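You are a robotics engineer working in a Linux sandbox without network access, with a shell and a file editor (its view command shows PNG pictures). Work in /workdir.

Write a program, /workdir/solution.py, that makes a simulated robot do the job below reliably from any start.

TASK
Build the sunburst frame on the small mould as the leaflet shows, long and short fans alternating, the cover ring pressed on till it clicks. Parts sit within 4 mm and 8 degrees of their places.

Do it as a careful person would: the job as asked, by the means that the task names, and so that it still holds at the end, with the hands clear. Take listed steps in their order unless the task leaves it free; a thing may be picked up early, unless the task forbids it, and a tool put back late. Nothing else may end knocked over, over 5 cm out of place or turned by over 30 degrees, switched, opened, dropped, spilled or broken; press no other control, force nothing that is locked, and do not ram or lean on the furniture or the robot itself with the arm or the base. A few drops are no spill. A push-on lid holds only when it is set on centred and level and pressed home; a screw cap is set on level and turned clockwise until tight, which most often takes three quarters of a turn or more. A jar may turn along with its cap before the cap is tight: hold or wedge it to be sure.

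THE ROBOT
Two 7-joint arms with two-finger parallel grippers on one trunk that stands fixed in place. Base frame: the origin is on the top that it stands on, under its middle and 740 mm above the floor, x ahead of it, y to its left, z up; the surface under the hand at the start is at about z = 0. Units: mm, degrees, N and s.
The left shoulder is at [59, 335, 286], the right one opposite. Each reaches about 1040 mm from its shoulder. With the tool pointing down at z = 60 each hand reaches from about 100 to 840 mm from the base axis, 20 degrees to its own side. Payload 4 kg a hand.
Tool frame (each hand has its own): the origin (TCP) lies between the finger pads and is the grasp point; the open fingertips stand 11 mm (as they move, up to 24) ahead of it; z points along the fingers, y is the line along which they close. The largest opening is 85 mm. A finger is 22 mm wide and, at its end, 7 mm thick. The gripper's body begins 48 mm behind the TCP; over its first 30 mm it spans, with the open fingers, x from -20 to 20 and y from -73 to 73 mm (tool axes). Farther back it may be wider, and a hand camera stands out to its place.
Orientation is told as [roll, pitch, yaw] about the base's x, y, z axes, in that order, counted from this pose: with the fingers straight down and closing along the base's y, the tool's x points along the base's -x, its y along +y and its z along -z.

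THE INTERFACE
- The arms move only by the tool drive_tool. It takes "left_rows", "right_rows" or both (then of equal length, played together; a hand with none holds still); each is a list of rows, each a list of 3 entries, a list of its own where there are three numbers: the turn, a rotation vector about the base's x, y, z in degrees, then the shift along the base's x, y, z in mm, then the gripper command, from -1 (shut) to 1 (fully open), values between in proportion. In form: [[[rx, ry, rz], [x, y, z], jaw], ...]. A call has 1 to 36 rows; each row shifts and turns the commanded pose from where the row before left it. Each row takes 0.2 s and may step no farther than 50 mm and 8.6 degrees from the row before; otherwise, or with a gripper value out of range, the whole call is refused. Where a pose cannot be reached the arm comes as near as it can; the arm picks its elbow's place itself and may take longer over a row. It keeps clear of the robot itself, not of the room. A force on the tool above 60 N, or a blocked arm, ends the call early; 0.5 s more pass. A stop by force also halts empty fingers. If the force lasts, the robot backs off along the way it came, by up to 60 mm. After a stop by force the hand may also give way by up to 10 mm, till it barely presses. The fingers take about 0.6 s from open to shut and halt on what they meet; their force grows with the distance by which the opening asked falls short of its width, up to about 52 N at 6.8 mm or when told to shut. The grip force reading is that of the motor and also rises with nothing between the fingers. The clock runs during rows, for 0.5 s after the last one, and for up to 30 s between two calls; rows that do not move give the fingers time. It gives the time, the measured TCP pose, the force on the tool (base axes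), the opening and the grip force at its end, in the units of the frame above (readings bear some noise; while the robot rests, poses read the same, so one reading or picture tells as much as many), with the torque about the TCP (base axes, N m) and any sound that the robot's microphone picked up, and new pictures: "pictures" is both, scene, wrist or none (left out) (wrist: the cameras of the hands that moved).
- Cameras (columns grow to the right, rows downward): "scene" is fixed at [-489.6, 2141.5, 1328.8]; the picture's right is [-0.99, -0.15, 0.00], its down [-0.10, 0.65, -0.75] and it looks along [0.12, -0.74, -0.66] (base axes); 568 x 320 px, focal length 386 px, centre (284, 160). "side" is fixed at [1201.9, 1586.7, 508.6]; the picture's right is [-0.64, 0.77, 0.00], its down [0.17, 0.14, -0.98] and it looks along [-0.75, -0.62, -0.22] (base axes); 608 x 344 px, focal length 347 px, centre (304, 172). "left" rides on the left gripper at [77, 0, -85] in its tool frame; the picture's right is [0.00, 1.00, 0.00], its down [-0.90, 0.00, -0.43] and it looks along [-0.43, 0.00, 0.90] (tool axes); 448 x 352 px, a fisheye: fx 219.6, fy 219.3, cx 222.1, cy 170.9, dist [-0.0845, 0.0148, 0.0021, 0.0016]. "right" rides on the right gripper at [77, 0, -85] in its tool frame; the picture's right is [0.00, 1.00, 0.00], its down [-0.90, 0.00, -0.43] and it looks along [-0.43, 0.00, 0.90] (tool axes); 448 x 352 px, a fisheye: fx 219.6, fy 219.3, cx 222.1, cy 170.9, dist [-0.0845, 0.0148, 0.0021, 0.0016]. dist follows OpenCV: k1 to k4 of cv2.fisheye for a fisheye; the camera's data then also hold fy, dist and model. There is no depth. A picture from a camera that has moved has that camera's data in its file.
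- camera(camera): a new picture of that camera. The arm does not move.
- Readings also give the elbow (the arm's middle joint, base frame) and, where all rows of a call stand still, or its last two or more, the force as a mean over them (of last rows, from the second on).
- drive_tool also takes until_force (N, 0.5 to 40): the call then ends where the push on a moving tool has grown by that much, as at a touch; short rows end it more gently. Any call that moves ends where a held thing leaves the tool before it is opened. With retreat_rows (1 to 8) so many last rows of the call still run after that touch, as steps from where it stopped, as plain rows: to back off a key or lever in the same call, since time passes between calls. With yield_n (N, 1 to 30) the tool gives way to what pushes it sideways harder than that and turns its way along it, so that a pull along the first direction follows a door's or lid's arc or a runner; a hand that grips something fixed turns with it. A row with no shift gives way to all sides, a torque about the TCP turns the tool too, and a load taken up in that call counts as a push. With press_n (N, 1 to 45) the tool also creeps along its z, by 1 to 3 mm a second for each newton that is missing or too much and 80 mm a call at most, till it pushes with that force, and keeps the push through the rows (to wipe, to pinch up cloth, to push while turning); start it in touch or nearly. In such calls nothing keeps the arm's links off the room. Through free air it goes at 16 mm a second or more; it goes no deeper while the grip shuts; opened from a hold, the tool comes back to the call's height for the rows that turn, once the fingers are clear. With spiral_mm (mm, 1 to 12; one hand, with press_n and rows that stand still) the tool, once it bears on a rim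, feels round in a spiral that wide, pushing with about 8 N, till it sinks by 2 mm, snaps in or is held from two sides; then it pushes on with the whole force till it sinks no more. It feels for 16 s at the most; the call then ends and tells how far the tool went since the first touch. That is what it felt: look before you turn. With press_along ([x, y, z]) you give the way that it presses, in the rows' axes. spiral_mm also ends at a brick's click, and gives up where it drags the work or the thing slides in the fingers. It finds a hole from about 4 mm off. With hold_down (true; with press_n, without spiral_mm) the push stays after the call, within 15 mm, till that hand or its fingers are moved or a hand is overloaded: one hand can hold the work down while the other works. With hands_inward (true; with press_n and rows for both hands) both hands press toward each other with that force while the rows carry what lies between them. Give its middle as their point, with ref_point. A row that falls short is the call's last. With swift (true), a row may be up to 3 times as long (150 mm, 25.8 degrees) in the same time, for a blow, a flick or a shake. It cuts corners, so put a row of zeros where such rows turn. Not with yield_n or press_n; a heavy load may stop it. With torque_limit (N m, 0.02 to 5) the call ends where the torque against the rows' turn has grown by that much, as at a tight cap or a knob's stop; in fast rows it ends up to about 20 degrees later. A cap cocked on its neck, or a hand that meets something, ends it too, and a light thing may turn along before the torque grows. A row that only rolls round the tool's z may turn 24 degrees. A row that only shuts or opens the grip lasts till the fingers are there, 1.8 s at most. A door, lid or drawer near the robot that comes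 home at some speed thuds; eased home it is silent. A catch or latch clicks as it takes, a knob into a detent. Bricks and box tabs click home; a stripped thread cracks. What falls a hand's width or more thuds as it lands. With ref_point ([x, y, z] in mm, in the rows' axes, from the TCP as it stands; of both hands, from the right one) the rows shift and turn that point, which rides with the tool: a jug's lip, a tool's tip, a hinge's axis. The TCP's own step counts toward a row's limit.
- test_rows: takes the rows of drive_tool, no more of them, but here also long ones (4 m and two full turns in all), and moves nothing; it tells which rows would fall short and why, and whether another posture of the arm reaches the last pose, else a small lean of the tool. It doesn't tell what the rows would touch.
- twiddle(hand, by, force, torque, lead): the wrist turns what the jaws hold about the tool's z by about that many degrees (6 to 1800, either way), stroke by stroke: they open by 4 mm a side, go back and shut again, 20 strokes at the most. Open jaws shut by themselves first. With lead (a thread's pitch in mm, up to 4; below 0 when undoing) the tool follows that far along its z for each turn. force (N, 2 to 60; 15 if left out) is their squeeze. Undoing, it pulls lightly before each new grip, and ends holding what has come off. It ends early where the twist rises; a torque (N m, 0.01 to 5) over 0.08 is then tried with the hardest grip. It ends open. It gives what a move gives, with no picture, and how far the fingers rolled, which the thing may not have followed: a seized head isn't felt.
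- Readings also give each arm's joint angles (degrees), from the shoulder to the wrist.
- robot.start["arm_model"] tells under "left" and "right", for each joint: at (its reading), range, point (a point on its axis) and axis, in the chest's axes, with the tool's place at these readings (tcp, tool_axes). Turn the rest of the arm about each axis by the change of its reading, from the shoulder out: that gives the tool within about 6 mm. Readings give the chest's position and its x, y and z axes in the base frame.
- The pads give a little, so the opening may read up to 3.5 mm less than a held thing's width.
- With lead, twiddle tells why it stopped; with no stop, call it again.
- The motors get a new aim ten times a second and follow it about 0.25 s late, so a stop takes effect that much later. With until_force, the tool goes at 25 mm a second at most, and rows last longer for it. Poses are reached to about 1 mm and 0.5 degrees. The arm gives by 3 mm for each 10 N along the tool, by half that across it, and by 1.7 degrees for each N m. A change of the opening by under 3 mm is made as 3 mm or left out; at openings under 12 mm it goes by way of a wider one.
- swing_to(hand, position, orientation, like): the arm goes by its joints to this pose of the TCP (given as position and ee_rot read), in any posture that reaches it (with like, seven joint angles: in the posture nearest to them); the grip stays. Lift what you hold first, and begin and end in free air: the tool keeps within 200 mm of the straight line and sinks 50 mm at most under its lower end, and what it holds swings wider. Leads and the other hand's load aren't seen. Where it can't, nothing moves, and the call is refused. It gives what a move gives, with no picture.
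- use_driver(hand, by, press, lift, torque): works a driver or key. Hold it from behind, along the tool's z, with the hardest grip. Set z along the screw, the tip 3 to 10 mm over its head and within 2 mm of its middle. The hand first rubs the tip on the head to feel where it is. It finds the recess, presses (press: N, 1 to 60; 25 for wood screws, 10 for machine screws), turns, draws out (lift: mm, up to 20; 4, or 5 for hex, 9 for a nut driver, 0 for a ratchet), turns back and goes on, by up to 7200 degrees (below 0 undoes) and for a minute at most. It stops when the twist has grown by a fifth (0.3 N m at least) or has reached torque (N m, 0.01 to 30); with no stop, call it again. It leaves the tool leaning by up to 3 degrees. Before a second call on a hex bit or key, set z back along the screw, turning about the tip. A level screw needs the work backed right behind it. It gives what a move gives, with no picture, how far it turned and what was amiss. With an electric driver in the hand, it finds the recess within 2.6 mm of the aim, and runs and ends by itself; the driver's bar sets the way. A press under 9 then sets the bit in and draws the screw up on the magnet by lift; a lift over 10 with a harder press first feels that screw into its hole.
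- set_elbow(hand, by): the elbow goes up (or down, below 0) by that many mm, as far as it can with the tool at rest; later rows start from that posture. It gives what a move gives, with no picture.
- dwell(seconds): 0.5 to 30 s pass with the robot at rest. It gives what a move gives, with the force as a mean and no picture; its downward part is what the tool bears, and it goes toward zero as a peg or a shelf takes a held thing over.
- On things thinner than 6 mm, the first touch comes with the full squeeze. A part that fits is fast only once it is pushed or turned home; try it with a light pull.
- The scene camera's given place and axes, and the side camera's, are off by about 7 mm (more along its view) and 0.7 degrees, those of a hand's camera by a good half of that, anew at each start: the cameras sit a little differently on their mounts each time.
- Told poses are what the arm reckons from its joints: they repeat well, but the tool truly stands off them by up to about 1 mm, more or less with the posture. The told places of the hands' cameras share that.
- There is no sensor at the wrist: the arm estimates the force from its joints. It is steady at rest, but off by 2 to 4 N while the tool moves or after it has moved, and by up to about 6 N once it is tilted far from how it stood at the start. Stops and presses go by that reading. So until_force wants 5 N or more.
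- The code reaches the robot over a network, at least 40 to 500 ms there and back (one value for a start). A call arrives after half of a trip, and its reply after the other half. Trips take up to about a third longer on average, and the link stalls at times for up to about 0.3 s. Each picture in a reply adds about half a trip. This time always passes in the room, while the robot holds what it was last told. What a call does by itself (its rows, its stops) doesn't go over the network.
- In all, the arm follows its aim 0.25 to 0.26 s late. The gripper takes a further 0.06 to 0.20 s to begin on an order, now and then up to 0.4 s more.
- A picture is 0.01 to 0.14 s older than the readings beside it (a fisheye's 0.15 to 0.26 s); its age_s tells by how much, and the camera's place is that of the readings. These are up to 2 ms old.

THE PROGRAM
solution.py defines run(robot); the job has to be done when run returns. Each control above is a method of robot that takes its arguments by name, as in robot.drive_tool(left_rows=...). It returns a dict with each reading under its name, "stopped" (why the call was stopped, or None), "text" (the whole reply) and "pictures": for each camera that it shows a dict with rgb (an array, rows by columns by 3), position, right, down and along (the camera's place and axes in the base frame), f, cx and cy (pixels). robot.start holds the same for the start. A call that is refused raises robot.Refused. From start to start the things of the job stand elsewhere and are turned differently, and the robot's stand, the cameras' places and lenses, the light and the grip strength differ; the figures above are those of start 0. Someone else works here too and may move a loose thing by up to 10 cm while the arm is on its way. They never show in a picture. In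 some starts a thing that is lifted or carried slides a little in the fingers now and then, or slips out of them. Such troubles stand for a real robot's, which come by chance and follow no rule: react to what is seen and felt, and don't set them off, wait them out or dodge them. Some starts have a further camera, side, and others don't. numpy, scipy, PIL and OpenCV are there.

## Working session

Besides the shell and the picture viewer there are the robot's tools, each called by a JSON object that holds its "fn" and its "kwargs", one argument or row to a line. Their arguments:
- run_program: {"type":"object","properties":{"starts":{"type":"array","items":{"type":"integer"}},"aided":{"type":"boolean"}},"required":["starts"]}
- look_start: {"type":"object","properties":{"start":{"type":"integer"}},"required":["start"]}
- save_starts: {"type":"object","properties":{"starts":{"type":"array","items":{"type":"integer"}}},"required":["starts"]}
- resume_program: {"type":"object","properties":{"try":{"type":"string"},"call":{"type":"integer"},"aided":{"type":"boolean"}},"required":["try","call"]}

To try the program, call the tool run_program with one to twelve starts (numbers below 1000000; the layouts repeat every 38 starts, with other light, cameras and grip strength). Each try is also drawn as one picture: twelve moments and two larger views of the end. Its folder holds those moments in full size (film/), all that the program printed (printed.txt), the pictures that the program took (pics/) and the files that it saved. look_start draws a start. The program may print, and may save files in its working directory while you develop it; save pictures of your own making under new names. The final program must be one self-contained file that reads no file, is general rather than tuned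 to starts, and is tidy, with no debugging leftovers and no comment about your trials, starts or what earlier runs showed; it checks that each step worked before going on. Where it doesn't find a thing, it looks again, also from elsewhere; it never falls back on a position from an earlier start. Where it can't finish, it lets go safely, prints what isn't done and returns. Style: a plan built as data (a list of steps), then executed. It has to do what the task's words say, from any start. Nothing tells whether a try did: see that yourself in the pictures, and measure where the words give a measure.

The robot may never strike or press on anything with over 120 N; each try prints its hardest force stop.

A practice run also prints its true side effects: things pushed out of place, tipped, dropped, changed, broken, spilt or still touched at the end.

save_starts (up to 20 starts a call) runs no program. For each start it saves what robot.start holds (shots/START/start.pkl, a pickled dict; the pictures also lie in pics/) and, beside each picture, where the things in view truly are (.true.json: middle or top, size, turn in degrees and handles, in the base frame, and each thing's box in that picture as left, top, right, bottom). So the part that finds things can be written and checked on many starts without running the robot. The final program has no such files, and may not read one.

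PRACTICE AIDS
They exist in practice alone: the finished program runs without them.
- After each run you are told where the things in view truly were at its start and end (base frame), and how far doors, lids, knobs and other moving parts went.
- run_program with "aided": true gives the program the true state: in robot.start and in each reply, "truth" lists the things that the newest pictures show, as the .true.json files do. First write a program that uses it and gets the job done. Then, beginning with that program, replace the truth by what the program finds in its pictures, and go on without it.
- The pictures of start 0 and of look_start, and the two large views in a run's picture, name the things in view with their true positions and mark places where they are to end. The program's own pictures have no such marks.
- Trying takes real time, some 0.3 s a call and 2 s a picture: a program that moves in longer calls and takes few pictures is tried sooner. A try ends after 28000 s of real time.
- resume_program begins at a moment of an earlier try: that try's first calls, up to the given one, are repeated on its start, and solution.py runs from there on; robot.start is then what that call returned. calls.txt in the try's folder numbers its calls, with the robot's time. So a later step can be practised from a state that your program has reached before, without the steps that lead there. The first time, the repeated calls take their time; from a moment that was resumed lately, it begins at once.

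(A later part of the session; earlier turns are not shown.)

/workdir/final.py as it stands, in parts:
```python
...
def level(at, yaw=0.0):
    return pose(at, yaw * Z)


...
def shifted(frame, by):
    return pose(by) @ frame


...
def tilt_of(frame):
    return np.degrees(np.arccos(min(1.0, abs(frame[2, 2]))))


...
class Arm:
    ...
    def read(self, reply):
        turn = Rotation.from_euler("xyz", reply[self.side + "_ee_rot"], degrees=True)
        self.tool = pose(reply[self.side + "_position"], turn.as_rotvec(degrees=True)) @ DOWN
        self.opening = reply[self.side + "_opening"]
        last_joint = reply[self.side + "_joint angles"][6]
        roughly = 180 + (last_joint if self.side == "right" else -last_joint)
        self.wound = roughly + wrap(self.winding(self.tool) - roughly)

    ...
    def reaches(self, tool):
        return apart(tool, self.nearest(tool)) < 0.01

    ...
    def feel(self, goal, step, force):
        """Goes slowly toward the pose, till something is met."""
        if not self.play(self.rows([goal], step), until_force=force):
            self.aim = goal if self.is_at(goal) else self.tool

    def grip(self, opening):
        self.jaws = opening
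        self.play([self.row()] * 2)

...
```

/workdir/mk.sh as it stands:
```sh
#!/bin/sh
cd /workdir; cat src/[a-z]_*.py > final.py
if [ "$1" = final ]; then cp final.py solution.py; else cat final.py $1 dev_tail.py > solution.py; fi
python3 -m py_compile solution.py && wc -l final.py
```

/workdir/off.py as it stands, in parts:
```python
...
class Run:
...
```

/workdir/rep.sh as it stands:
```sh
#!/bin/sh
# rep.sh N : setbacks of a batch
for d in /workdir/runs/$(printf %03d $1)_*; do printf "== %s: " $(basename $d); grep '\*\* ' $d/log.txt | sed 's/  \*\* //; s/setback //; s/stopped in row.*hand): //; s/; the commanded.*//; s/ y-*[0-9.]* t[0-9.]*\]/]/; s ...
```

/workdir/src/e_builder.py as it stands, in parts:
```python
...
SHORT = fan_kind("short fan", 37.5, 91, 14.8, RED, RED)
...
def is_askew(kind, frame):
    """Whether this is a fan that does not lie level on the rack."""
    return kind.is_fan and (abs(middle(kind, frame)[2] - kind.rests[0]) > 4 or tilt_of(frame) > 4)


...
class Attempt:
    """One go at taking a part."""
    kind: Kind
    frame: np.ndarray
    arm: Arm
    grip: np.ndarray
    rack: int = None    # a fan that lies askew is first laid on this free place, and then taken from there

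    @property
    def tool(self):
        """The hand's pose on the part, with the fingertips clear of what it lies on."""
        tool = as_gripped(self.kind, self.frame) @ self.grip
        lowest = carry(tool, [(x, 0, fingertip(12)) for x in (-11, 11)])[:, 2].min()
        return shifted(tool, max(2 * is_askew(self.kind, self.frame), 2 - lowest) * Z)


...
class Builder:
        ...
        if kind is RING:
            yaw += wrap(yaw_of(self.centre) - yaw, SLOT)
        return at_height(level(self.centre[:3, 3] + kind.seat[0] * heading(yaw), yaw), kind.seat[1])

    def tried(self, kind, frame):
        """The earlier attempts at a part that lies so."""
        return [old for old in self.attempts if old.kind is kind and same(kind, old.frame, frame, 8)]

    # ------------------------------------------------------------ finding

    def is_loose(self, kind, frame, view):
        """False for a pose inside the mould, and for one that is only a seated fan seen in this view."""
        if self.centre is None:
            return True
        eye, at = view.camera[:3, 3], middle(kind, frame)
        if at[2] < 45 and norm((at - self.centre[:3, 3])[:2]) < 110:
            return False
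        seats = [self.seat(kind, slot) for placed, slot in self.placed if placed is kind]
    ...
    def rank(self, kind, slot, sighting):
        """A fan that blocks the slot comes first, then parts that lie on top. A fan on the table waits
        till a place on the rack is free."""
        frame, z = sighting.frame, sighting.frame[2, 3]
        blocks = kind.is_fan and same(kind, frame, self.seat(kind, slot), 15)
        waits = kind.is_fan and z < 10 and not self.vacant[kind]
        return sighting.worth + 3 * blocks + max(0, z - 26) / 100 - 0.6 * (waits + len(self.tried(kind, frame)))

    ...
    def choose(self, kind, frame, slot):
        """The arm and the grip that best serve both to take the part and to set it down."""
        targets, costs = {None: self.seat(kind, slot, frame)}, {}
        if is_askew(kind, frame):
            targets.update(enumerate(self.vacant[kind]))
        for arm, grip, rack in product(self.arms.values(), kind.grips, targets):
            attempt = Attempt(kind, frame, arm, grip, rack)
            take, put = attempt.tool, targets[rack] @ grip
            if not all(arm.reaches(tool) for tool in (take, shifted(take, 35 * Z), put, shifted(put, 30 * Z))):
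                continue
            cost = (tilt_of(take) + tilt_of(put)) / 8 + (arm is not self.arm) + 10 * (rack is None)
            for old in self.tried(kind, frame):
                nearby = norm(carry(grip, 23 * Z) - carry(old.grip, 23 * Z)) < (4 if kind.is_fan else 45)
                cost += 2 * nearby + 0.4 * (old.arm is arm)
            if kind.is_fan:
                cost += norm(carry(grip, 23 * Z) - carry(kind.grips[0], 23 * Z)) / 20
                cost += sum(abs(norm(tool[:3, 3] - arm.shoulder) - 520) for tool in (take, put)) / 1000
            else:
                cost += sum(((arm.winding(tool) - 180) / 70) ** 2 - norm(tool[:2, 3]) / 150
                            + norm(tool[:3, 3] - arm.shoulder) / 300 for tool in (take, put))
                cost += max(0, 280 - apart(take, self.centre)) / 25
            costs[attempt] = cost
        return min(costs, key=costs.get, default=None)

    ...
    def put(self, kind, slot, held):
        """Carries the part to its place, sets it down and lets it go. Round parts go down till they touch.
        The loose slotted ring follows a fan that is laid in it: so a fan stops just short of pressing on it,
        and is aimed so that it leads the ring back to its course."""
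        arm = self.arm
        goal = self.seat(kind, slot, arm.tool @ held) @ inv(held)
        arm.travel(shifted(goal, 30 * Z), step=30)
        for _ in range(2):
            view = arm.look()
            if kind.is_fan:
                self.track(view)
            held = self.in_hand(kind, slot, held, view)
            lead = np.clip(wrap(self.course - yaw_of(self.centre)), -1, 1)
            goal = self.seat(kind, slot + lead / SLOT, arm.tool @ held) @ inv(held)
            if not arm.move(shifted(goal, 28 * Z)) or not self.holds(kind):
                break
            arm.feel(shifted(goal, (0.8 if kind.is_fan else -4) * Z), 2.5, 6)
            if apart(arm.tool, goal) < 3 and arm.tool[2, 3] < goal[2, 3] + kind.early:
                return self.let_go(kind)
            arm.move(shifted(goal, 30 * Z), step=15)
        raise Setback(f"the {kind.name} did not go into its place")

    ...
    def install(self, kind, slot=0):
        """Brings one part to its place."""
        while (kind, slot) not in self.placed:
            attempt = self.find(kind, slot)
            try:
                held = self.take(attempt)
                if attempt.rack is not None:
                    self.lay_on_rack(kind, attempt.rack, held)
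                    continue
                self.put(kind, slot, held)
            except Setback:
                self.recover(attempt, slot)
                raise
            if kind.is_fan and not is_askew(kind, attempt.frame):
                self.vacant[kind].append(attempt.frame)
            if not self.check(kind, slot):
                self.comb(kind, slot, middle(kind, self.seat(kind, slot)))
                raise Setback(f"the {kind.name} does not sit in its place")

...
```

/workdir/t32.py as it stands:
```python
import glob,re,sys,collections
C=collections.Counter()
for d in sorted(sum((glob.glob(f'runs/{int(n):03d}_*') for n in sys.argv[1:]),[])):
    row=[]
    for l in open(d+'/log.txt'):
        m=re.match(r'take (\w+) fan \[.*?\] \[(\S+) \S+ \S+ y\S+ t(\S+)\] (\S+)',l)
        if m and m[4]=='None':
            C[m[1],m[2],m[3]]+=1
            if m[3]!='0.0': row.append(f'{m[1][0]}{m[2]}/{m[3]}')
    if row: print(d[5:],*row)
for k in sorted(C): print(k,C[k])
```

```bash
cd /workdir && python3 - <<'E'
p='src/e_builder.py'; s=open(p).read()
def rep(a,b):
    global s
    assert s.count(a)==1,(s.count(a),a)
    s=s.replace(a,b)
rep("    rack: int = None    # a fan that lies askew is first laid on this free place, and then taken from there",
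    "    rack: int = None    # a fan that lies badly is first laid on this free place, and then taken from there")
rep('''    # ------------------------------------------------------------ finding
''','''    def is_awkward(self, kind, frame):
        """Whether this is a short fan out of reach of the one grip that has room between the long fans."""
        return kind is SHORT and not any(arm.reaches(frame @ kind.grips[0]) for arm in self.arms.values())

    def lies_badly(self, kind, frame):
        return is_askew(kind, frame) or self.is_awkward(kind, frame)

    # ------------------------------------------------------------ finding
''')
rep('''        """A fan that blocks the slot comes first, then parts that lie on top. A fan on the table waits
        till a place on the rack is free."""''','''        """A fan that blocks the slot comes first, then parts that lie on top. A fan that is on the table
        or awkward to take waits till a place on the rack is free."""''')
rep("waits = kind.is_fan and z < 10 and not self.vacant[kind]","waits = kind.is_fan and not self.vacant[kind] and (z < 10 or self.is_awkward(kind, frame))")
rep('''        if is_askew(kind, frame):
            targets.update''','''        if self.lies_badly(kind, frame):
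            targets.update''')
rep("if kind.is_fan and not is_askew(kind, attempt.frame):\n                self.vacant","if kind.is_fan and not self.lies_badly(kind, attempt.frame):\n                self.vacant")
rep("            arm.feel(shifted(goal, (0.8 if kind.is_fan else -4) * Z), 2.5, 6)\n",
    "            above, step = (0.8, 2.5) if kind.is_fan else (-4, 1.5)\n            arm.feel(shifted(goal, above * Z), step, 6)\n")
open(p,'w').write(s)
E
./mk.sh; cat > t33.py <<'E'
from off import *
class R: pass
for n,st in ((21,180),):
    r=Run(n,st); rob=R(); rob.start=r.rep[0][2]; b=Builder(rob)
    b.centre=level((477,24.5,57),135.3)
    fs=[level((372.6-29.7*i,373.3-29.9*i,21),135) for i in range(8)]
    b.vacant[SHORT]=[fs[0]]
    for i,f in enumerate(fs):
        a=b.choose(SHORT,f,2*i+1)
        print(i,b.is_awkward(SHORT,f),a and (a.arm.side,a.grip[0,3].round(1),tilt_of(a.grip).round(),a.rack), [(x.arm.side,x.grip[0,3].round(1),tilt_of(x.grip).round()) for x in [b.choose(SHORT,fs[0],2*i+1)]])
E
python3 t33.py
```

```text
1154 final.py
0 False ('left', np.float64(37.5), np.float64(0.0), None) [('left', np.float64(37.5), np.float64(0.0))]
1 True ('left', np.float64(32.0), np.float64(0.0), 0) [('left', np.float64(37.5), np.float64(0.0))]
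2 True ('left', np.float64(28.8), np.float64(8.0), 0) [('left', np.float64(37.5), np.float64(0.0))]
3 True ('left', np.float64(31.1), np.float64(16.0), 0) [('left', np.float64(37.5), np.float64(0.0))]
4 True ('left', np.float64(25.6), np.float64(16.0), 0) [('left', np.float64(37.5), np.float64(0.0))]
5 True ('left', np.float64(28.1), np.float64(24.0), 0) [('left', np.float64(37.5), np.float64(0.0))]
6 True ('left', np.float64(28.1), np.float64(24.0), 0) [('left', np.float64(37.5), np.float64(0.0))]
7 True ('left', np.float64(20.1), np.float64(16.0), 0) [('left', np.float64(37.5), np.float64(0.0))]
```

{"fn": "run_program", "kwargs": {
  "starts": [194,197,200,203,216,217,218,219,221,223,224,256]
}}

```text
start 194: the program ran to its end; ended at 799 s after 420 calls; force stops 0; side effects: none; picture: runs/026_start194/film.png
truly, at the start (base frame, mm): outer hoop middle [528.0, -342.0, 15.0], turned 90.0 degrees; slotted ring middle [528.0, -342.0, 18.0], turned 90.0 degrees; long ray fan middle [727.0, 215.0, 22.0], turned 90.0 degrees; long ray fan middle [685.0, 215.0, 22.0], turned 90.0 degrees; long ray fan middle [643.0, 215.0, 22.0], turned 90.0 degrees; long ray fan middle [601.0, 215.0, 22.0], turned 90.0 degrees; long ray fan middle [559.0, 215.0, 22.0], turned 90.0 degrees; long ray fan middle [517.0, 215.0, 22.0], turned 90.0 degrees; long ray fan middle [475.0, 215.0, 22.0], turned 90.0 degrees; long ray fan middle [433.0, 215.0, 22.0], turned 90.0 degrees; short ray fan middle [727.0, 345.0, 22.0], turned 90.0 degrees; short ray fan middle [685.0, 345.0, 22.0], turned 90.0 degrees; short ray fan middle [643.0, 345.0, 22.0], turned 90.0 degrees; short ray fan middle [601.0, 345.0, 22.0], turned 90.0 degrees; short ray fan middle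 [559.0, 345.0, 22.0], turned 90.0 degrees; short ray fan middle [517.0, 345.0, 22.0], turned 90.0 degrees
truly, at the end (base frame, mm): outer hoop middle [555.0, -20.0, 60.0], turned 90.0 degrees; slotted ring middle [555.0, -18.0, 66.0], turned 90.0 degrees; long ray fan middle [555.0, -119.0, 68.0], turned -91.0 degrees; long ray fan middle [485.0, -90.0, 68.0], turned -134.0 degrees; long ray fan middle [455.0, -19.0, 68.0], turned -179.0 degrees; long ray fan middle [483.0, 52.0, 68.0], turned 137.0 degrees; long ray fan middle [554.0, 82.0, 68.0], turned 91.0 degrees; long ray fan middle [626.0, -90.0, 68.0], turned -46.0 degrees; long ray fan middle [655.0, -18.0, 68.0], turned 0.0 degrees; long ray fan middle [624.0, 53.0, 68.0], turned 46.0 degrees; short ray fan middle [520.0, 66.0, 68.0], turned 113.0 degrees; short ray fan middle [638.0, -52.0, 68.0], turned -22.0 degrees; short ray fan middle [470.0, 17.0, 68.0], turned 157.0 degrees; short ray fan middle [637.0, 17.0, 68.0], turned 23.0 degrees; short ray fan middle [472.0, -53.0, 68.0], turned -158.0 degrees; short ray fan middle [590.0, -101.0, 68.0], turned -68.0 degrees
The sunburst frame is built.

start 197: the program ran to its end; ended at 734 s after 421 calls; force stops 0; side effects: none; picture: runs/026_start197/film.png
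truly, at the start (base frame, mm): outer hoop middle [528.0, -342.0, 15.0], turned 90.0 degrees; slotted ring middle [528.0, -342.0, 18.0], turned 90.0 degrees; long ray fan middle [727.0, 215.0, 22.0], turned 90.0 degrees; long ray fan middle [685.0, 215.0, 22.0], turned 90.0 degrees; long ray fan middle [643.0, 215.0, 22.0], turned 90.0 degrees; long ray fan middle [601.0, 215.0, 22.0], turned 90.0 degrees; long ray fan middle [559.0, 215.0, 22.0], turned 90.0 degrees; long ray fan middle [517.0, 215.0, 22.0], turned 90.0 degrees; long ray fan middle [475.0, 215.0, 22.0], turned 90.0 degrees; long ray fan middle [433.0, 215.0, 22.0], turned 90.0 degrees; short ray fan middle [727.0, 346.0, 22.0], turned 90.0 degrees; short ray fan middle [685.0, 346.0, 22.0], turned 90.0 degrees; short ray fan middle [643.0, 346.0, 22.0], turned 90.0 degrees; short ray fan middle [601.0, 345.0, 22.0], turned 90.0 degrees; short ray fan middle [559.0, 345.0, 22.0], turned 90.0 degrees; short ray fan middle [517.0, 345.0, 22.0], turned 90.0 degrees
truly, at the end (base frame, mm): outer hoop middle [557.0, -20.0, 60.0], turned 90.0 degrees; slotted ring middle [556.0, -19.0, 66.0], turned 90.0 degrees; long ray fan middle [485.0, -90.0, 68.0], turned -135.0 degrees; long ray fan middle [456.0, -19.0, 68.0], turned -179.0 degrees; long ray fan middle [486.0, 52.0, 68.0], turned 135.0 degrees; long ray fan middle [557.0, 81.0, 68.0], turned 89.0 degrees; long ray fan middle [556.0, -121.0, 68.0], turned -90.0 degrees; long ray fan middle [628.0, -91.0, 68.0], turned -45.0 degrees; long ray fan middle [657.0, -20.0, 68.0], turned -2.0 degrees; long ray fan middle [627.0, 51.0, 68.0], turned 44.0 degrees; short ray fan middle [523.0, 65.0, 68.0], turned 111.0 degrees; short ray fan middle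 [474.0, 17.0, 68.0], turned 156.0 degrees; short ray fan middle [521.0, -102.0, 68.0], turned -113.0 degrees; short ray fan middle [472.0, -53.0, 68.0], turned -157.0 degrees; short ray fan middle [591.0, -103.0, 68.0], turned -68.0 degrees; short ray fan middle [641.0, 15.0, 68.0], turned 21.0 degrees
The sunburst frame is built.

start 200: the program ran to its end; ended at 723 s after 419 calls; force stops 0; side effects: none; picture: runs/026_start200/film.png
truly, at the start (base frame, mm): outer hoop middle [478.0, -342.0, 15.0], turned 90.0 degrees; slotted ring middle [478.0, -342.0, 18.0], turned 90.0 degrees; long ray fan middle [677.0, 216.0, 22.0], turned 90.0 degrees; long ray fan middle [635.0, 216.0, 22.0], turned 90.0 degrees; long ray fan middle [593.0, 216.0, 22.0], turned 90.0 degrees; long ray fan middle [551.0, 216.0, 22.0], turned 90.0 degrees; long ray fan middle [509.0, 216.0, 22.0], turned 90.0 degrees; long ray fan middle [467.0, 216.0, 22.0], turned 90.0 degrees; long ray fan middle [425.0, 216.0, 22.0], turned 90.0 degrees; long ray fan middle [383.0, 216.0, 22.0], turned 90.0 degrees; short ray fan middle [677.0, 346.0, 22.0], turned 90.0 degrees; short ray fan middle [635.0, 346.0, 22.0], turned 90.0 degrees; short ray fan middle [593.0, 346.0, 22.0], turned 90.0 degrees; short ray fan middle [551.0, 346.0, 22.0], turned 90.0 degrees; short ray fan middle [509.0, 346.0, 22.0], turned 90.0 degrees; short ray fan middle [467.0, 346.0, 22.0], turned 90.0 degrees
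truly, at the end (base frame, mm): outer hoop middle [506.0, -20.0, 60.0], turned 90.0 degrees; slotted ring middle [506.0, -20.0, 66.0], turned 90.0 degrees; long ray fan middle [435.0, -91.0, 68.0], turned -135.0 degrees; long ray fan middle [404.0, -20.0, 68.0], turned 180.0 degrees; long ray fan middle [435.0, 52.0, 68.0], turned 134.0 degrees; long ray fan middle [506.0, 81.0, 68.0], turned 89.0 degrees; long ray fan middle [506.0, -120.0, 68.0], turned -89.0 degrees; long ray fan middle [578.0, -90.0, 68.0], turned -43.0 degrees; long ray fan middle [608.0, -19.0, 68.0], turned 1.0 degrees; long ray fan middle [578.0, 53.0, 68.0], turned 45.0 degrees; short ray fan middle [591.0, 16.0, 68.0], turned 23.0 degrees; short ray fan middle [589.0, -54.0, 68.0], turned -21.0 degrees; short ray fan middle [541.0, -104.0, 68.0], turned -66.0 degrees; short ray fan middle [471.0, -104.0, 68.0], turned -112.0 degrees; short ray fan middle [421.0, -55.0, 68.0], turned -158.0 degrees; short ray fan middle [423.0, 15.0, 68.0], turned 156.0 degrees
The sunburst frame is built.

start 203: the program ran to its end; ended at 729 s after 417 calls; force stops 0; side effects: none; picture: runs/026_start203/film.png
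truly, at the start (base frame, mm): outer hoop middle [528.0, -342.0, 15.0], turned 90.0 degrees; slotted ring middle [528.0, -342.0, 18.0], turned 90.0 degrees; long ray fan middle [727.0, 215.0, 22.0], turned 90.0 degrees; long ray fan middle [685.0, 215.0, 22.0], turned 90.0 degrees; long ray fan middle [643.0, 215.0, 22.0], turned 90.0 degrees; long ray fan middle [601.0, 215.0, 22.0], turned 90.0 degrees; long ray fan middle [559.0, 215.0, 22.0], turned 90.0 degrees; long ray fan middle [517.0, 215.0, 22.0], turned 90.0 degrees; long ray fan middle [475.0, 215.0, 22.0], turned 90.0 degrees; long ray fan middle [433.0, 215.0, 22.0], turned 90.0 degrees; short ray fan middle [727.0, 346.0, 22.0], turned 90.0 degrees; short ray fan middle [685.0, 346.0, 22.0], turned 90.0 degrees; short ray fan middle [643.0, 346.0, 22.0], turned 90.0 degrees; short ray fan middle [601.0, 345.0, 22.0], turned 90.0 degrees; short ray fan middle [559.0, 345.0, 22.0], turned 90.0 degrees; short ray fan middle [517.0, 345.0, 22.0], turned 90.0 degrees
truly, at the end (base frame, mm): outer hoop middle [556.0, -19.0, 60.0], turned 90.0 degrees; slotted ring middle [556.0, -20.0, 66.0], turned 90.0 degrees; long ray fan middle [454.0, -20.0, 68.0], turned 180.0 degrees; long ray fan middle [484.0, 51.0, 68.0], turned 136.0 degrees; long ray fan middle [555.0, 81.0, 68.0], turned 90.0 degrees; long ray fan middle [484.0, -92.0, 68.0], turned -136.0 degrees; long ray fan middle [555.0, -121.0, 68.0], turned -91.0 degrees; long ray fan middle [626.0, -92.0, 68.0], turned -46.0 degrees; long ray fan middle [655.0, -19.0, 68.0], turned 0.0 degrees; long ray fan middle [626.0, 51.0, 68.0], turned 46.0 degrees; short ray fan middle [519.0, 64.0, 68.0], turned 114.0 degrees; short ray fan middle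 [639.0, 15.0, 68.0], turned 24.0 degrees; short ray fan middle [470.0, 16.0, 68.0], turned 157.0 degrees; short ray fan middle [639.0, -54.0, 68.0], turned -22.0 degrees; short ray fan middle [471.0, -54.0, 68.0], turned -159.0 degrees; short ray fan middle [590.0, -103.0, 68.0], turned -68.0 degrees
The sunburst frame is built.

start 216: the program ran to its end; ended at 839 s after 419 calls; force stops 0; side effects: none; picture: runs/026_start216/film.png
truly, at the start (base frame, mm): outer hoop middle [528.0, -342.0, 15.0], turned 90.0 degrees; slotted ring middle [528.0, -342.0, 18.0], turned 90.0 degrees; long ray fan middle [727.0, 216.0, 22.0], turned 90.0 degrees; long ray fan middle [685.0, 216.0, 22.0], turned 90.0 degrees; long ray fan middle [643.0, 216.0, 22.0], turned 90.0 degrees; long ray fan middle [601.0, 216.0, 22.0], turned 90.0 degrees; long ray fan middle [559.0, 216.0, 22.0], turned 90.0 degrees; long ray fan middle [517.0, 216.0, 22.0], turned 90.0 degrees; long ray fan middle [475.0, 216.0, 22.0], turned 90.0 degrees; long ray fan middle [433.0, 216.0, 22.0], turned 90.0 degrees; short ray fan middle [727.0, 346.0, 22.0], turned 90.0 degrees; short ray fan middle [685.0, 346.0, 22.0], turned 90.0 degrees; short ray fan middle [643.0, 346.0, 22.0], turned 90.0 degrees; short ray fan middle [601.0, 346.0, 22.0], turned 90.0 degrees; short ray fan middle [559.0, 346.0, 22.0], turned 90.0 degrees; short ray fan middle [517.0, 346.0, 22.0], turned 90.0 degrees
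truly, at the end (base frame, mm): outer hoop middle [557.0, -20.0, 60.0], turned 90.0 degrees; slotted ring middle [555.0, -18.0, 66.0], turned 90.0 degrees; long ray fan middle [483.0, -91.0, 68.0], turned -134.0 degrees; long ray fan middle [454.0, -19.0, 68.0], turned -179.0 degrees; long ray fan middle [484.0, 52.0, 68.0], turned 136.0 degrees; long ray fan middle [555.0, 82.0, 68.0], turned 89.0 degrees; long ray fan middle [555.0, -120.0, 68.0], turned -89.0 degrees; long ray fan middle [626.0, -90.0, 68.0], turned -45.0 degrees; long ray fan middle [657.0, -18.0, 68.0], turned 0.0 degrees; long ray fan middle [626.0, 52.0, 68.0], turned 44.0 degrees; short ray fan middle [520.0, 65.0, 68.0], turned 113.0 degrees; short ray fan middle [471.0, 16.0, 68.0], turned 158.0 degrees; short ray fan middle [638.0, 16.0, 68.0], turned 23.0 degrees; short ray fan middle [470.0, -54.0, 68.0], turned -157.0 degrees; short ray fan middle [590.0, -103.0, 68.0], turned -67.0 degrees; short ray fan middle [519.0, -103.0, 68.0], turned -113.0 degrees
The sunburst frame is built.

start 217: the program ran to its end; ended at 862 s after 437 calls; force stops 0; side effects: none; picture: runs/026_start217/film.png
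truly, at the start (base frame, mm): outer hoop middle [528.0, -342.0, 15.0], turned 90.0 degrees; slotted ring middle [528.0, -342.0, 18.0], turned 90.0 degrees; long ray fan middle [727.0, 216.0, 22.0], turned 90.0 degrees; long ray fan middle [685.0, 216.0, 22.0], turned 90.0 degrees; long ray fan middle [643.0, 216.0, 22.0], turned 90.0 degrees; long ray fan middle [601.0, 216.0, 22.0], turned 90.0 degrees; long ray fan middle [559.0, 216.0, 22.0], turned 90.0 degrees; long ray fan middle [517.0, 216.0, 22.0], turned 90.0 degrees; long ray fan middle [475.0, 216.0, 22.0], turned 90.0 degrees; long ray fan middle [433.0, 216.0, 22.0], turned 90.0 degrees; short ray fan middle [727.0, 346.0, 22.0], turned 90.0 degrees; short ray fan middle [685.0, 346.0, 22.0], turned 90.0 degrees; short ray fan middle [643.0, 346.0, 22.0], turned 90.0 degrees; short ray fan middle [601.0, 346.0, 22.0], turned 90.0 degrees; short ray fan middle [559.0, 346.0, 22.0], turned 90.0 degrees; short ray fan middle [517.0, 346.0, 22.0], turned 90.0 degrees
truly, at the end (base frame, mm): outer hoop middle [556.0, -20.0, 60.0], turned 91.0 degrees; slotted ring middle [554.0, -19.0, 66.0], turned 90.0 degrees; long ray fan middle [484.0, -90.0, 68.0], turned -133.0 degrees; long ray fan middle [454.0, -19.0, 68.0], turned -179.0 degrees; long ray fan middle [484.0, 52.0, 68.0], turned 135.0 degrees; long ray fan middle [555.0, 81.0, 68.0], turned 89.0 degrees; long ray fan middle [554.0, -121.0, 68.0], turned -89.0 degrees; long ray fan middle [625.0, -91.0, 68.0], turned -46.0 degrees; long ray fan middle [655.0, -20.0, 68.0], turned -1.0 degrees; long ray fan middle [626.0, 52.0, 68.0], turned 44.0 degrees; short ray fan middle [520.0, 65.0, 68.0], turned 113.0 degrees; short ray fan middle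 [638.0, 16.0, 68.0], turned 22.0 degrees; short ray fan middle [470.0, 16.0, 68.0], turned 158.0 degrees; short ray fan middle [470.0, -53.0, 68.0], turned -158.0 degrees; short ray fan middle [518.0, -103.0, 68.0], turned -113.0 degrees; short ray fan middle [637.0, -53.0, 68.0], turned -22.0 degrees
The sunburst frame is built.

start 218: the program ran to its end; ended at 841 s after 498 calls; force stops 0; side effects: none; picture: runs/026_start218/film.png
truly, at the start (base frame, mm): outer hoop middle [686.0, -222.0, 15.0], turned 135.0 degrees; slotted ring middle [686.0, -222.0, 18.0], turned 135.0 degrees; long ray fan middle [432.0, 313.0, 22.0], turned 135.0 degrees; long ray fan middle [403.0, 283.0, 22.0], turned 135.0 degrees; long ray fan middle [373.0, 253.0, 22.0], turned 135.0 degrees; long ray fan middle [343.0, 224.0, 22.0], turned 135.0 degrees; long ray fan middle [314.0, 194.0, 22.0], turned 135.0 degrees; long ray fan middle [284.0, 164.0, 22.0], turned 135.0 degrees; long ray fan middle [254.0, 135.0, 22.0], turned 135.0 degrees; long ray fan middle [225.0, 105.0, 22.0], turned 135.0 degrees; short ray fan middle [340.0, 405.0, 22.0], turned 135.0 degrees; short ray fan middle [311.0, 375.0, 22.0], turned 135.0 degrees; short ray fan middle [281.0, 345.0, 22.0], turned 135.0 degrees; short ray fan middle [251.0, 316.0, 22.0], turned 135.0 degrees; short ray fan middle [222.0, 286.0, 22.0], turned 135.0 degrees; short ray fan middle [192.0, 256.0, 22.0], turned 135.0 degrees
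truly, at the end (base frame, mm): outer hoop middle [478.0, 25.0, 60.0], turned 135.0 degrees; slotted ring middle [477.0, 26.0, 66.0], turned 134.0 degrees; long ray fan middle [406.0, -45.0, 68.0], turned -134.0 degrees; long ray fan middle [406.0, 96.0, 68.0], turned 136.0 degrees; long ray fan middle [376.0, 26.0, 68.0], turned -179.0 degrees; long ray fan middle [477.0, -75.0, 68.0], turned -88.0 degrees; long ray fan middle [547.0, -46.0, 68.0], turned -45.0 degrees; long ray fan middle [578.0, 26.0, 68.0], turned 0.0 degrees; long ray fan middle [548.0, 96.0, 68.0], turned 45.0 degrees; long ray fan middle [476.0, 126.0, 68.0], turned 91.0 degrees; short ray fan middle [393.0, 60.0, 68.0], turned 159.0 degrees; short ray fan middle [511.0, 110.0, 68.0], turned 69.0 degrees; short ray fan middle [393.0, -9.0, 68.0], turned -156.0 degrees; short ray fan middle [441.0, -58.0, 68.0], turned -112.0 degrees; short ray fan middle [510.0, -57.0, 68.0], turned -67.0 degrees; short ray fan middle [559.0, -9.0, 68.0], turned -22.0 degrees
The sunburst frame is built.

start 219: the program ran to its end; ended at 825 s after 415 calls; force stops 0; side effects: none; picture: runs/026_start219/film.png
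truly, at the start (base frame, mm): outer hoop middle [528.0, -342.0, 15.0], turned 90.0 degrees; slotted ring middle [528.0, -342.0, 18.0], turned 90.0 degrees; long ray fan middle [727.0, 215.0, 22.0], turned 90.0 degrees; long ray fan middle [685.0, 215.0, 22.0], turned 90.0 degrees; long ray fan middle [643.0, 215.0, 22.0], turned 90.0 degrees; long ray fan middle [601.0, 215.0, 22.0], turned 90.0 degrees; long ray fan middle [559.0, 215.0, 22.0], turned 90.0 degrees; long ray fan middle [517.0, 215.0, 22.0], turned 90.0 degrees; long ray fan middle [475.0, 215.0, 22.0], turned 90.0 degrees; long ray fan middle [433.0, 215.0, 22.0], turned 90.0 degrees; short ray fan middle [727.0, 346.0, 22.0], turned 90.0 degrees; short ray fan middle [685.0, 346.0, 22.0], turned 90.0 degrees; short ray fan middle [643.0, 346.0, 22.0], turned 90.0 degrees; short ray fan middle [601.0, 345.0, 22.0], turned 90.0 degrees; short ray fan middle [559.0, 345.0, 22.0], turned 90.0 degrees; short ray fan middle [517.0, 345.0, 22.0], turned 90.0 degrees
truly, at the end (base frame, mm): outer hoop middle [558.0, -20.0, 60.0], turned 90.0 degrees; slotted ring middle [556.0, -21.0, 66.0], turned 90.0 degrees; long ray fan middle [486.0, -92.0, 68.0], turned -134.0 degrees; long ray fan middle [456.0, -21.0, 68.0], turned -180.0 degrees; long ray fan middle [485.0, 51.0, 68.0], turned 135.0 degrees; long ray fan middle [557.0, 80.0, 68.0], turned 90.0 degrees; long ray fan middle [557.0, -122.0, 68.0], turned -88.0 degrees; long ray fan middle [629.0, -93.0, 68.0], turned -45.0 degrees; long ray fan middle [658.0, -21.0, 68.0], turned 0.0 degrees; long ray fan middle [628.0, 51.0, 68.0], turned 45.0 degrees; short ray fan middle [522.0, 63.0, 68.0], turned 113.0 degrees; short ray fan middle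 [473.0, 14.0, 68.0], turned 158.0 degrees; short ray fan middle [522.0, -104.0, 68.0], turned -112.0 degrees; short ray fan middle [473.0, -56.0, 68.0], turned -155.0 degrees; short ray fan middle [592.0, -105.0, 68.0], turned -66.0 degrees; short ray fan middle [641.0, 14.0, 68.0], turned 23.0 degrees
The sunburst frame is built.

start 221: the program ran to its end; ended at 806 s after 415 calls; force stops 0; side effects: none; picture: runs/026_start221/film.png
truly, at the start (base frame, mm): outer hoop middle [478.0, -342.0, 15.0], turned 90.0 degrees; slotted ring middle [478.0, -342.0, 18.0], turned 90.0 degrees; long ray fan middle [677.0, 216.0, 22.0], turned 90.0 degrees; long ray fan middle [635.0, 216.0, 22.0], turned 90.0 degrees; long ray fan middle [593.0, 216.0, 22.0], turned 90.0 degrees; long ray fan middle [551.0, 216.0, 22.0], turned 90.0 degrees; long ray fan middle [509.0, 216.0, 22.0], turned 90.0 degrees; long ray fan middle [467.0, 216.0, 22.0], turned 90.0 degrees; long ray fan middle [425.0, 216.0, 22.0], turned 90.0 degrees; long ray fan middle [383.0, 216.0, 22.0], turned 90.0 degrees; short ray fan middle [677.0, 346.0, 22.0], turned 90.0 degrees; short ray fan middle [635.0, 346.0, 22.0], turned 90.0 degrees; short ray fan middle [593.0, 346.0, 22.0], turned 90.0 degrees; short ray fan middle [551.0, 346.0, 22.0], turned 90.0 degrees; short ray fan middle [509.0, 346.0, 22.0], turned 90.0 degrees; short ray fan middle [467.0, 346.0, 22.0], turned 90.0 degrees
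truly, at the end (base frame, mm): outer hoop middle [507.0, -20.0, 60.0], turned 90.0 degrees; slotted ring middle [505.0, -18.0, 66.0], turned 90.0 degrees; long ray fan middle [405.0, -18.0, 68.0], turned -180.0 degrees; long ray fan middle [435.0, 52.0, 68.0], turned 136.0 degrees; long ray fan middle [505.0, 81.0, 68.0], turned 90.0 degrees; long ray fan middle [434.0, -89.0, 68.0], turned -135.0 degrees; long ray fan middle [506.0, -118.0, 68.0], turned -90.0 degrees; long ray fan middle [576.0, -89.0, 68.0], turned -44.0 degrees; long ray fan middle [606.0, -18.0, 68.0], turned 1.0 degrees; long ray fan middle [576.0, 53.0, 68.0], turned 45.0 degrees; short ray fan middle [589.0, 17.0, 68.0], turned 23.0 degrees; short ray fan middle [588.0, -52.0, 68.0], turned -23.0 degrees; short ray fan middle [539.0, -101.0, 68.0], turned -68.0 degrees; short ray fan middle [472.0, 65.0, 68.0], turned 112.0 degrees; short ray fan middle [471.0, -101.0, 68.0], turned -112.0 degrees; short ray fan middle [423.0, 17.0, 68.0], turned 157.0 degrees
The sunburst frame is built.

start 223: the program ran to its end; ended at 880 s after 470 calls; force stops 0; side effects: none; picture: runs/026_start223/film.png
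truly, at the start (base frame, mm): outer hoop middle [428.0, -392.0, 15.0], turned 90.0 degrees; slotted ring middle [428.0, -392.0, 18.0], turned 90.0 degrees; long ray fan middle [627.0, 166.0, 22.0], turned 90.0 degrees; long ray fan middle [585.0, 166.0, 22.0], turned 90.0 degrees; long ray fan middle [543.0, 166.0, 22.0], turned 90.0 degrees; long ray fan middle [501.0, 166.0, 22.0], turned 90.0 degrees; long ray fan middle [459.0, 166.0, 22.0], turned 90.0 degrees; long ray fan middle [417.0, 166.0, 22.0], turned 90.0 degrees; long ray fan middle [375.0, 166.0, 22.0], turned 90.0 degrees; long ray fan middle [333.0, 166.0, 22.0], turned 90.0 degrees; short ray fan middle [627.0, 296.0, 22.0], turned 90.0 degrees; short ray fan middle [585.0, 296.0, 22.0], turned 90.0 degrees; short ray fan middle [543.0, 296.0, 22.0], turned 90.0 degrees; short ray fan middle [501.0, 296.0, 22.0], turned 90.0 degrees; short ray fan middle [459.0, 296.0, 22.0], turned 90.0 degrees; short ray fan middle [417.0, 296.0, 22.0], turned 90.0 degrees
truly, at the end (base frame, mm): outer hoop middle [457.0, -69.0, 60.0], turned 90.0 degrees; slotted ring middle [456.0, -69.0, 66.0], turned 90.0 degrees; long ray fan middle [385.0, -141.0, 68.0], turned -135.0 degrees; long ray fan middle [357.0, -69.0, 68.0], turned 179.0 degrees; long ray fan middle [386.0, 2.0, 68.0], turned 134.0 degrees; long ray fan middle [456.0, 31.0, 68.0], turned 90.0 degrees; long ray fan middle [528.0, -141.0, 68.0], turned -45.0 degrees; long ray fan middle [457.0, -169.0, 68.0], turned -89.0 degrees; long ray fan middle [557.0, -70.0, 68.0], turned 0.0 degrees; long ray fan middle [528.0, 2.0, 68.0], turned 44.0 degrees; short ray fan middle [373.0, -35.0, 68.0], turned 158.0 degrees; short ray fan middle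 [421.0, 14.0, 68.0], turned 113.0 degrees; short ray fan middle [374.0, -104.0, 68.0], turned -158.0 degrees; short ray fan middle [540.0, -35.0, 68.0], turned 22.0 degrees; short ray fan middle [423.0, -154.0, 68.0], turned -111.0 degrees; short ray fan middle [540.0, -104.0, 68.0], turned -23.0 degrees
The sunburst frame is built.

start 224: the program ran to its end; ended at 1037 s after 596 calls; force stops 0; side effects: none; picture: runs/026_start224/film.png
truly, at the start (base frame, mm): outer hoop middle [528.0, -342.0, 15.0], turned 90.0 degrees; slotted ring middle [528.0, -342.0, 18.0], turned 90.0 degrees; long ray fan middle [727.0, 215.0, 22.0], turned 90.0 degrees; long ray fan middle [685.0, 215.0, 22.0], turned 90.0 degrees; long ray fan middle [643.0, 215.0, 22.0], turned 90.0 degrees; long ray fan middle [601.0, 215.0, 22.0], turned 90.0 degrees; long ray fan middle [559.0, 215.0, 22.0], turned 90.0 degrees; long ray fan middle [517.0, 215.0, 22.0], turned 90.0 degrees; long ray fan middle [475.0, 215.0, 22.0], turned 90.0 degrees; long ray fan middle [433.0, 215.0, 22.0], turned 90.0 degrees; short ray fan middle [727.0, 346.0, 22.0], turned 90.0 degrees; short ray fan middle [685.0, 346.0, 22.0], turned 90.0 degrees; short ray fan middle [643.0, 346.0, 22.0], turned 90.0 degrees; short ray fan middle [601.0, 345.0, 22.0], turned 90.0 degrees; short ray fan middle [559.0, 345.0, 22.0], turned 90.0 degrees; short ray fan middle [517.0, 345.0, 22.0], turned 90.0 degrees
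truly, at the end (base frame, mm): outer hoop middle [557.0, -21.0, 60.0], turned 90.0 degrees; slotted ring middle [556.0, -19.0, 66.0], turned 91.0 degrees; long ray fan middle [484.0, -92.0, 68.0], turned -134.0 degrees; long ray fan middle [456.0, -20.0, 68.0], turned -179.0 degrees; long ray fan middle [485.0, 51.0, 68.0], turned 136.0 degrees; long ray fan middle [556.0, 82.0, 68.0], turned 90.0 degrees; long ray fan middle [557.0, -123.0, 68.0], turned -90.0 degrees; long ray fan middle [630.0, -93.0, 68.0], turned -46.0 degrees; long ray fan middle [658.0, -20.0, 68.0], turned -1.0 degrees; long ray fan middle [628.0, 52.0, 68.0], turned 44.0 degrees; short ray fan middle [521.0, 65.0, 68.0], turned 113.0 degrees; short ray fan middle [642.0, 16.0, 68.0], turned 21.0 degrees; short ray fan middle [472.0, 15.0, 68.0], turned 159.0 degrees; short ray fan middle [522.0, -105.0, 68.0], turned -111.0 degrees; short ray fan middle [473.0, -55.0, 68.0], turned -156.0 degrees; short ray fan middle [642.0, -54.0, 68.0], turned -23.0 degrees
The sunburst frame is built.

start 256: the program ran to its end; ended at 1037 s after 594 calls; force stops 0; side effects: none; picture: runs/026_start256/film.png
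truly, at the start (base frame, mm): outer hoop middle [686.0, -222.0, 15.0], turned 135.0 degrees; slotted ring middle [686.0, -222.0, 18.0], turned 135.0 degrees; long ray fan middle [432.0, 313.0, 22.0], turned 135.0 degrees; long ray fan middle [403.0, 283.0, 22.0], turned 135.0 degrees; long ray fan middle [373.0, 253.0, 22.0], turned 135.0 degrees; long ray fan middle [343.0, 224.0, 22.0], turned 135.0 degrees; long ray fan middle [314.0, 194.0, 22.0], turned 135.0 degrees; long ray fan middle [284.0, 164.0, 22.0], turned 135.0 degrees; long ray fan middle [254.0, 135.0, 22.0], turned 135.0 degrees; long ray fan middle [225.0, 105.0, 22.0], turned 135.0 degrees; short ray fan middle [340.0, 405.0, 22.0], turned 135.0 degrees; short ray fan middle [311.0, 375.0, 22.0], turned 135.0 degrees; short ray fan middle [281.0, 345.0, 22.0], turned 135.0 degrees; short ray fan middle [251.0, 316.0, 22.0], turned 135.0 degrees; short ray fan middle [222.0, 286.0, 22.0], turned 135.0 degrees; short ray fan middle [192.0, 256.0, 22.0], turned 135.0 degrees
truly, at the end (base frame, mm): outer hoop middle [478.0, 26.0, 60.0], turned 135.0 degrees; slotted ring middle [476.0, 25.0, 66.0], turned 136.0 degrees; long ray fan middle [376.0, 25.0, 68.0], turned 179.0 degrees; long ray fan middle [404.0, 97.0, 68.0], turned 135.0 degrees; long ray fan middle [477.0, -74.0, 68.0], turned -91.0 degrees; long ray fan middle [406.0, -45.0, 68.0], turned -136.0 degrees; long ray fan middle [547.0, -45.0, 68.0], turned -45.0 degrees; long ray fan middle [576.0, 26.0, 68.0], turned 1.0 degrees; long ray fan middle [546.0, 97.0, 68.0], turned 46.0 degrees; long ray fan middle [475.0, 127.0, 68.0], turned 90.0 degrees; short ray fan middle [392.0, 60.0, 68.0], turned 157.0 degrees; short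 ray fan middle [393.0, -9.0, 68.0], turned -159.0 degrees; short ray fan middle [559.0, -8.0, 68.0], turned -22.0 degrees; short ray fan middle [511.0, -57.0, 68.0], turned -68.0 degrees; short ray fan middle [442.0, -57.0, 68.0], turned -114.0 degrees; short ray fan middle [559.0, 60.0, 68.0], turned 23.0 degrees
The sunburst frame is built.
```

```bash
cd /workdir; ./rep.sh 26; python3 t32.py 26; python3 t25.py 26 | cut -c1-200
```

```text
== 026_start194: 
== 026_start197: 
== 026_start200: 
== 026_start203: 
== 026_start216: 
== 026_start217: fingers did not get around short;

== 026_start218: held thing left tool;

== 026_start219: 
== 026_start221: 
== 026_start223: fingers did not get around short;

== 026_start224: fans have shifted;fans have shifted;

== 026_start256: hoop was not where it had been seen;short did not go into its place;fans have shifted;short did not go into its place;

('long', '31.5', '0.0') 2
('long', '37.0', '0.0') 6
('long', '42.5', '0.0') 93
('short', '26.5', '0.0') 2
('short', '37.5', '0.0') 97
026_start218 short fan nth take 24 calls since take 4 row 4 n4 z 53.9 from pick 1.0 from mould 358.0
```

```bash
cd /workdir && for s in 224 256; do echo == $s; grep -n '^take \|^put \|!! not seated\|\*\* \|^lay_\|^inspect\|^survey\|^comb' runs/026_start$s/log.txt | cut -c1-110 | awk '/short fan 13/{f=1} f' ; done; grep -B1 'not seated' runs/026_start224/log.txt | grep measure | cut -c1-150
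```

```text
== 224
519:put short fan 13 [37.5 0.0 14.4 y-179.9 t0.1]
547:take short fan [352.7 299.6 4.8 y20.0 t5.9] [37.5 0.0 15.2 y180.0 t0.0] 5
553:lay_on_rack short fan 5 [38.1 0.0 17.3 y180.0 t0.2]
554:lay_down short fan [517.3 338.1 38.3 y-89.9 t0.2]
567:take short fan [517.9 299.2 20.8 y90.3 t0.0] [37.5 0.0 15.2 y180.0 t0.0] None
572:put short fan 15 [37.1 0.0 13.3 y179.9 t0.1]
587:inspect
609:  !! not seated short fan 7
614:  !! not seated long fan 10
622:  ** setback fans have shifted
636:take long fan [590.0 -54.5 68.6 y-43.9 t0.0] [31.5 0.0 15.2 y180.0 t0.0] 6
641:lay_on_rack long fan 6 [31.0 0.0 16.8 y179.8 t0.2]
642:lay_down long fan [475.4 191.0 37.6 y-89.7 t0.2]
655:take long fan [475.1 159.2 21.0 y90.6 t0.0] [31.5 0.0 15.2 y180.0 t0.0] None
660:put long fan 10 [31.6 0.0 13.6 y-179.8 t0.1]
688:take short fan [538.3 -64.9 67.7 y-110.7 t0.0] [37.5 0.0 15.2 y180.0 t0.0] 6
693:lay_on_rack short fan 6 [37.1 0.0 16.8 y180.0 t0.4]
694:lay_down short fan [517.6 336.4 37.5 y-89.7 t0.4]
707:take short fan [518.3 298.3 20.3 y90.3 t0.0] [37.5 0.0 15.2 y180.0 t0.0] None
712:put short fan 7 [37.8 0.0 13.1 y-180.0 t0.1]
727:inspect
744:  !! not seated long fan 2
752:  !! not seated long fan 4
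755:  !! not seated long fan 10
761:  ** setback fans have shifted
775:take long fan [523.4 11.8 67.6 y134.6 t0.0] [42.5 0.0 15.2 y180.0 t0.0] 7
780:lay_on_rack long fan 7 [42.6 0.0 16.3 y-179.6 t0.1]
781:lay_down long fan [474.4 201.9 37.3 y-89.1 t0.1]
794:take long fan [475.9 158.2 21.4 y91.3 t0.0] [42.5 0.0 15.2 y180.0 t0.0] None
799:put long fan 2 [42.2 0.0 13.9 y180.0 t0.3]
827:take long fan [509.8 -20.6 67.9 y-179.7 t0.0] [42.5 0.0 15.2 y180.0 t0.0] 7
832:lay_on_rack long fan 7 [42.5 0.0 17.8 y179.7 t0.2]
833:lay_down long fan [475.2 200.7 39.1 y-88.9 t0.2]
846:take long fan [476.4 157.4 20.8 y91.3 t0.0] [42.5 0.0 15.2 y180.0 t0.0] None
851:put long fan 4 [42.4 0.0 13.6 y179.7 t0.1]
879:take long fan [590.9 -53.4 68.1 y-45.6 t0.0] [31.5 0.0 15.2 y180.0 t0.0] 7
884:lay_on_rack long fan 7 [31.2 0.0 16.8 y-179.9 t0.2]
885:lay_down long fan [475.6 188.6 37.5 y-88.6 t0.2]
898:take long fan [476.9 156.3 20.4 y91.9 t0.0] [37.0 0.0 15.2 y180.0 t0.0] None
903:put long fan 10 [37.2 0.0 13.1 y-179.9 t0.0]
918:inspect
958:take cover ring [686.2 -208.7 9.7 y-0.0 t0.0] [18.2 -43.9 29.0 y22.5 t0.0] None
963:put cover ring 0 [-0.3 -47.3 28.5 y22.5 t0.2]
983:inspect
== 256
842:put short fan 13 [37.6 0.0 13.3 y179.9 t0.1]
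865:take short fan [165.3 163.1 23.5 y135.1 t0.0] [28.1 0.0 17.6 y180.0 t24.0] 0
870:lay_on_rack short fan 0 [33.2 0.0 5.7 y-179.9 t23.7]
871:lay_down short fan [349.4 396.1 39.3 y-43.8 t23.7]
884:take short fan [369.3 378.2 20.5 y136.4 t0.0] [37.5 0.0 15.2 y180.0 t0.0] None
889:put short fan 15 [37.8 0.0 13.3 y-179.8 t0.1]
904:inspect
943:take cover ring [702.2 -14.5 9.3 y0.0 t0.0] [-0.0 -47.5 29.0 y-0.0 t0.0] None
948:put cover ring 0 [-0.4 -47.9 29.0 y-0.0 t0.1]
968:inspect
   measure sits short fan [538.2 -66.2 66.1 y-110.8 t0.0] d [ 3.2  1.2 -1.9] [0.  0.  1.4] sup 0.90 0.00 0.91 0.88
   measure sits long fan [591.0 -55.2 67.1 y-43.8 t0.0] d [ 3.1  1.  -0.9] [0.  0.  0.9] sup 0.83 0.00 0.79 0.96
   measure sits long fan [522.6 11.7 66.9 y134.5 t0.0] d [ 1.9 -2.3 -1.1] [ 0.   0.  -1.8] sup 0.88 0.96 0.91 0.00
   measure sits long fan [508.7 -22.1 65.9 y179.4 t0.0] d [ 2.3 -2.2 -2.1] [ 0.   0.  -1.9] sup 0.00 0.88 0.95 0.88
   measure sits long fan [591.8 -54.2 67.1 y-45.7 t0.0] d [ 3.  -1.3 -0.9] [ 0.  0. -2.] sup 0.80 0.00 0.83 0.95
```

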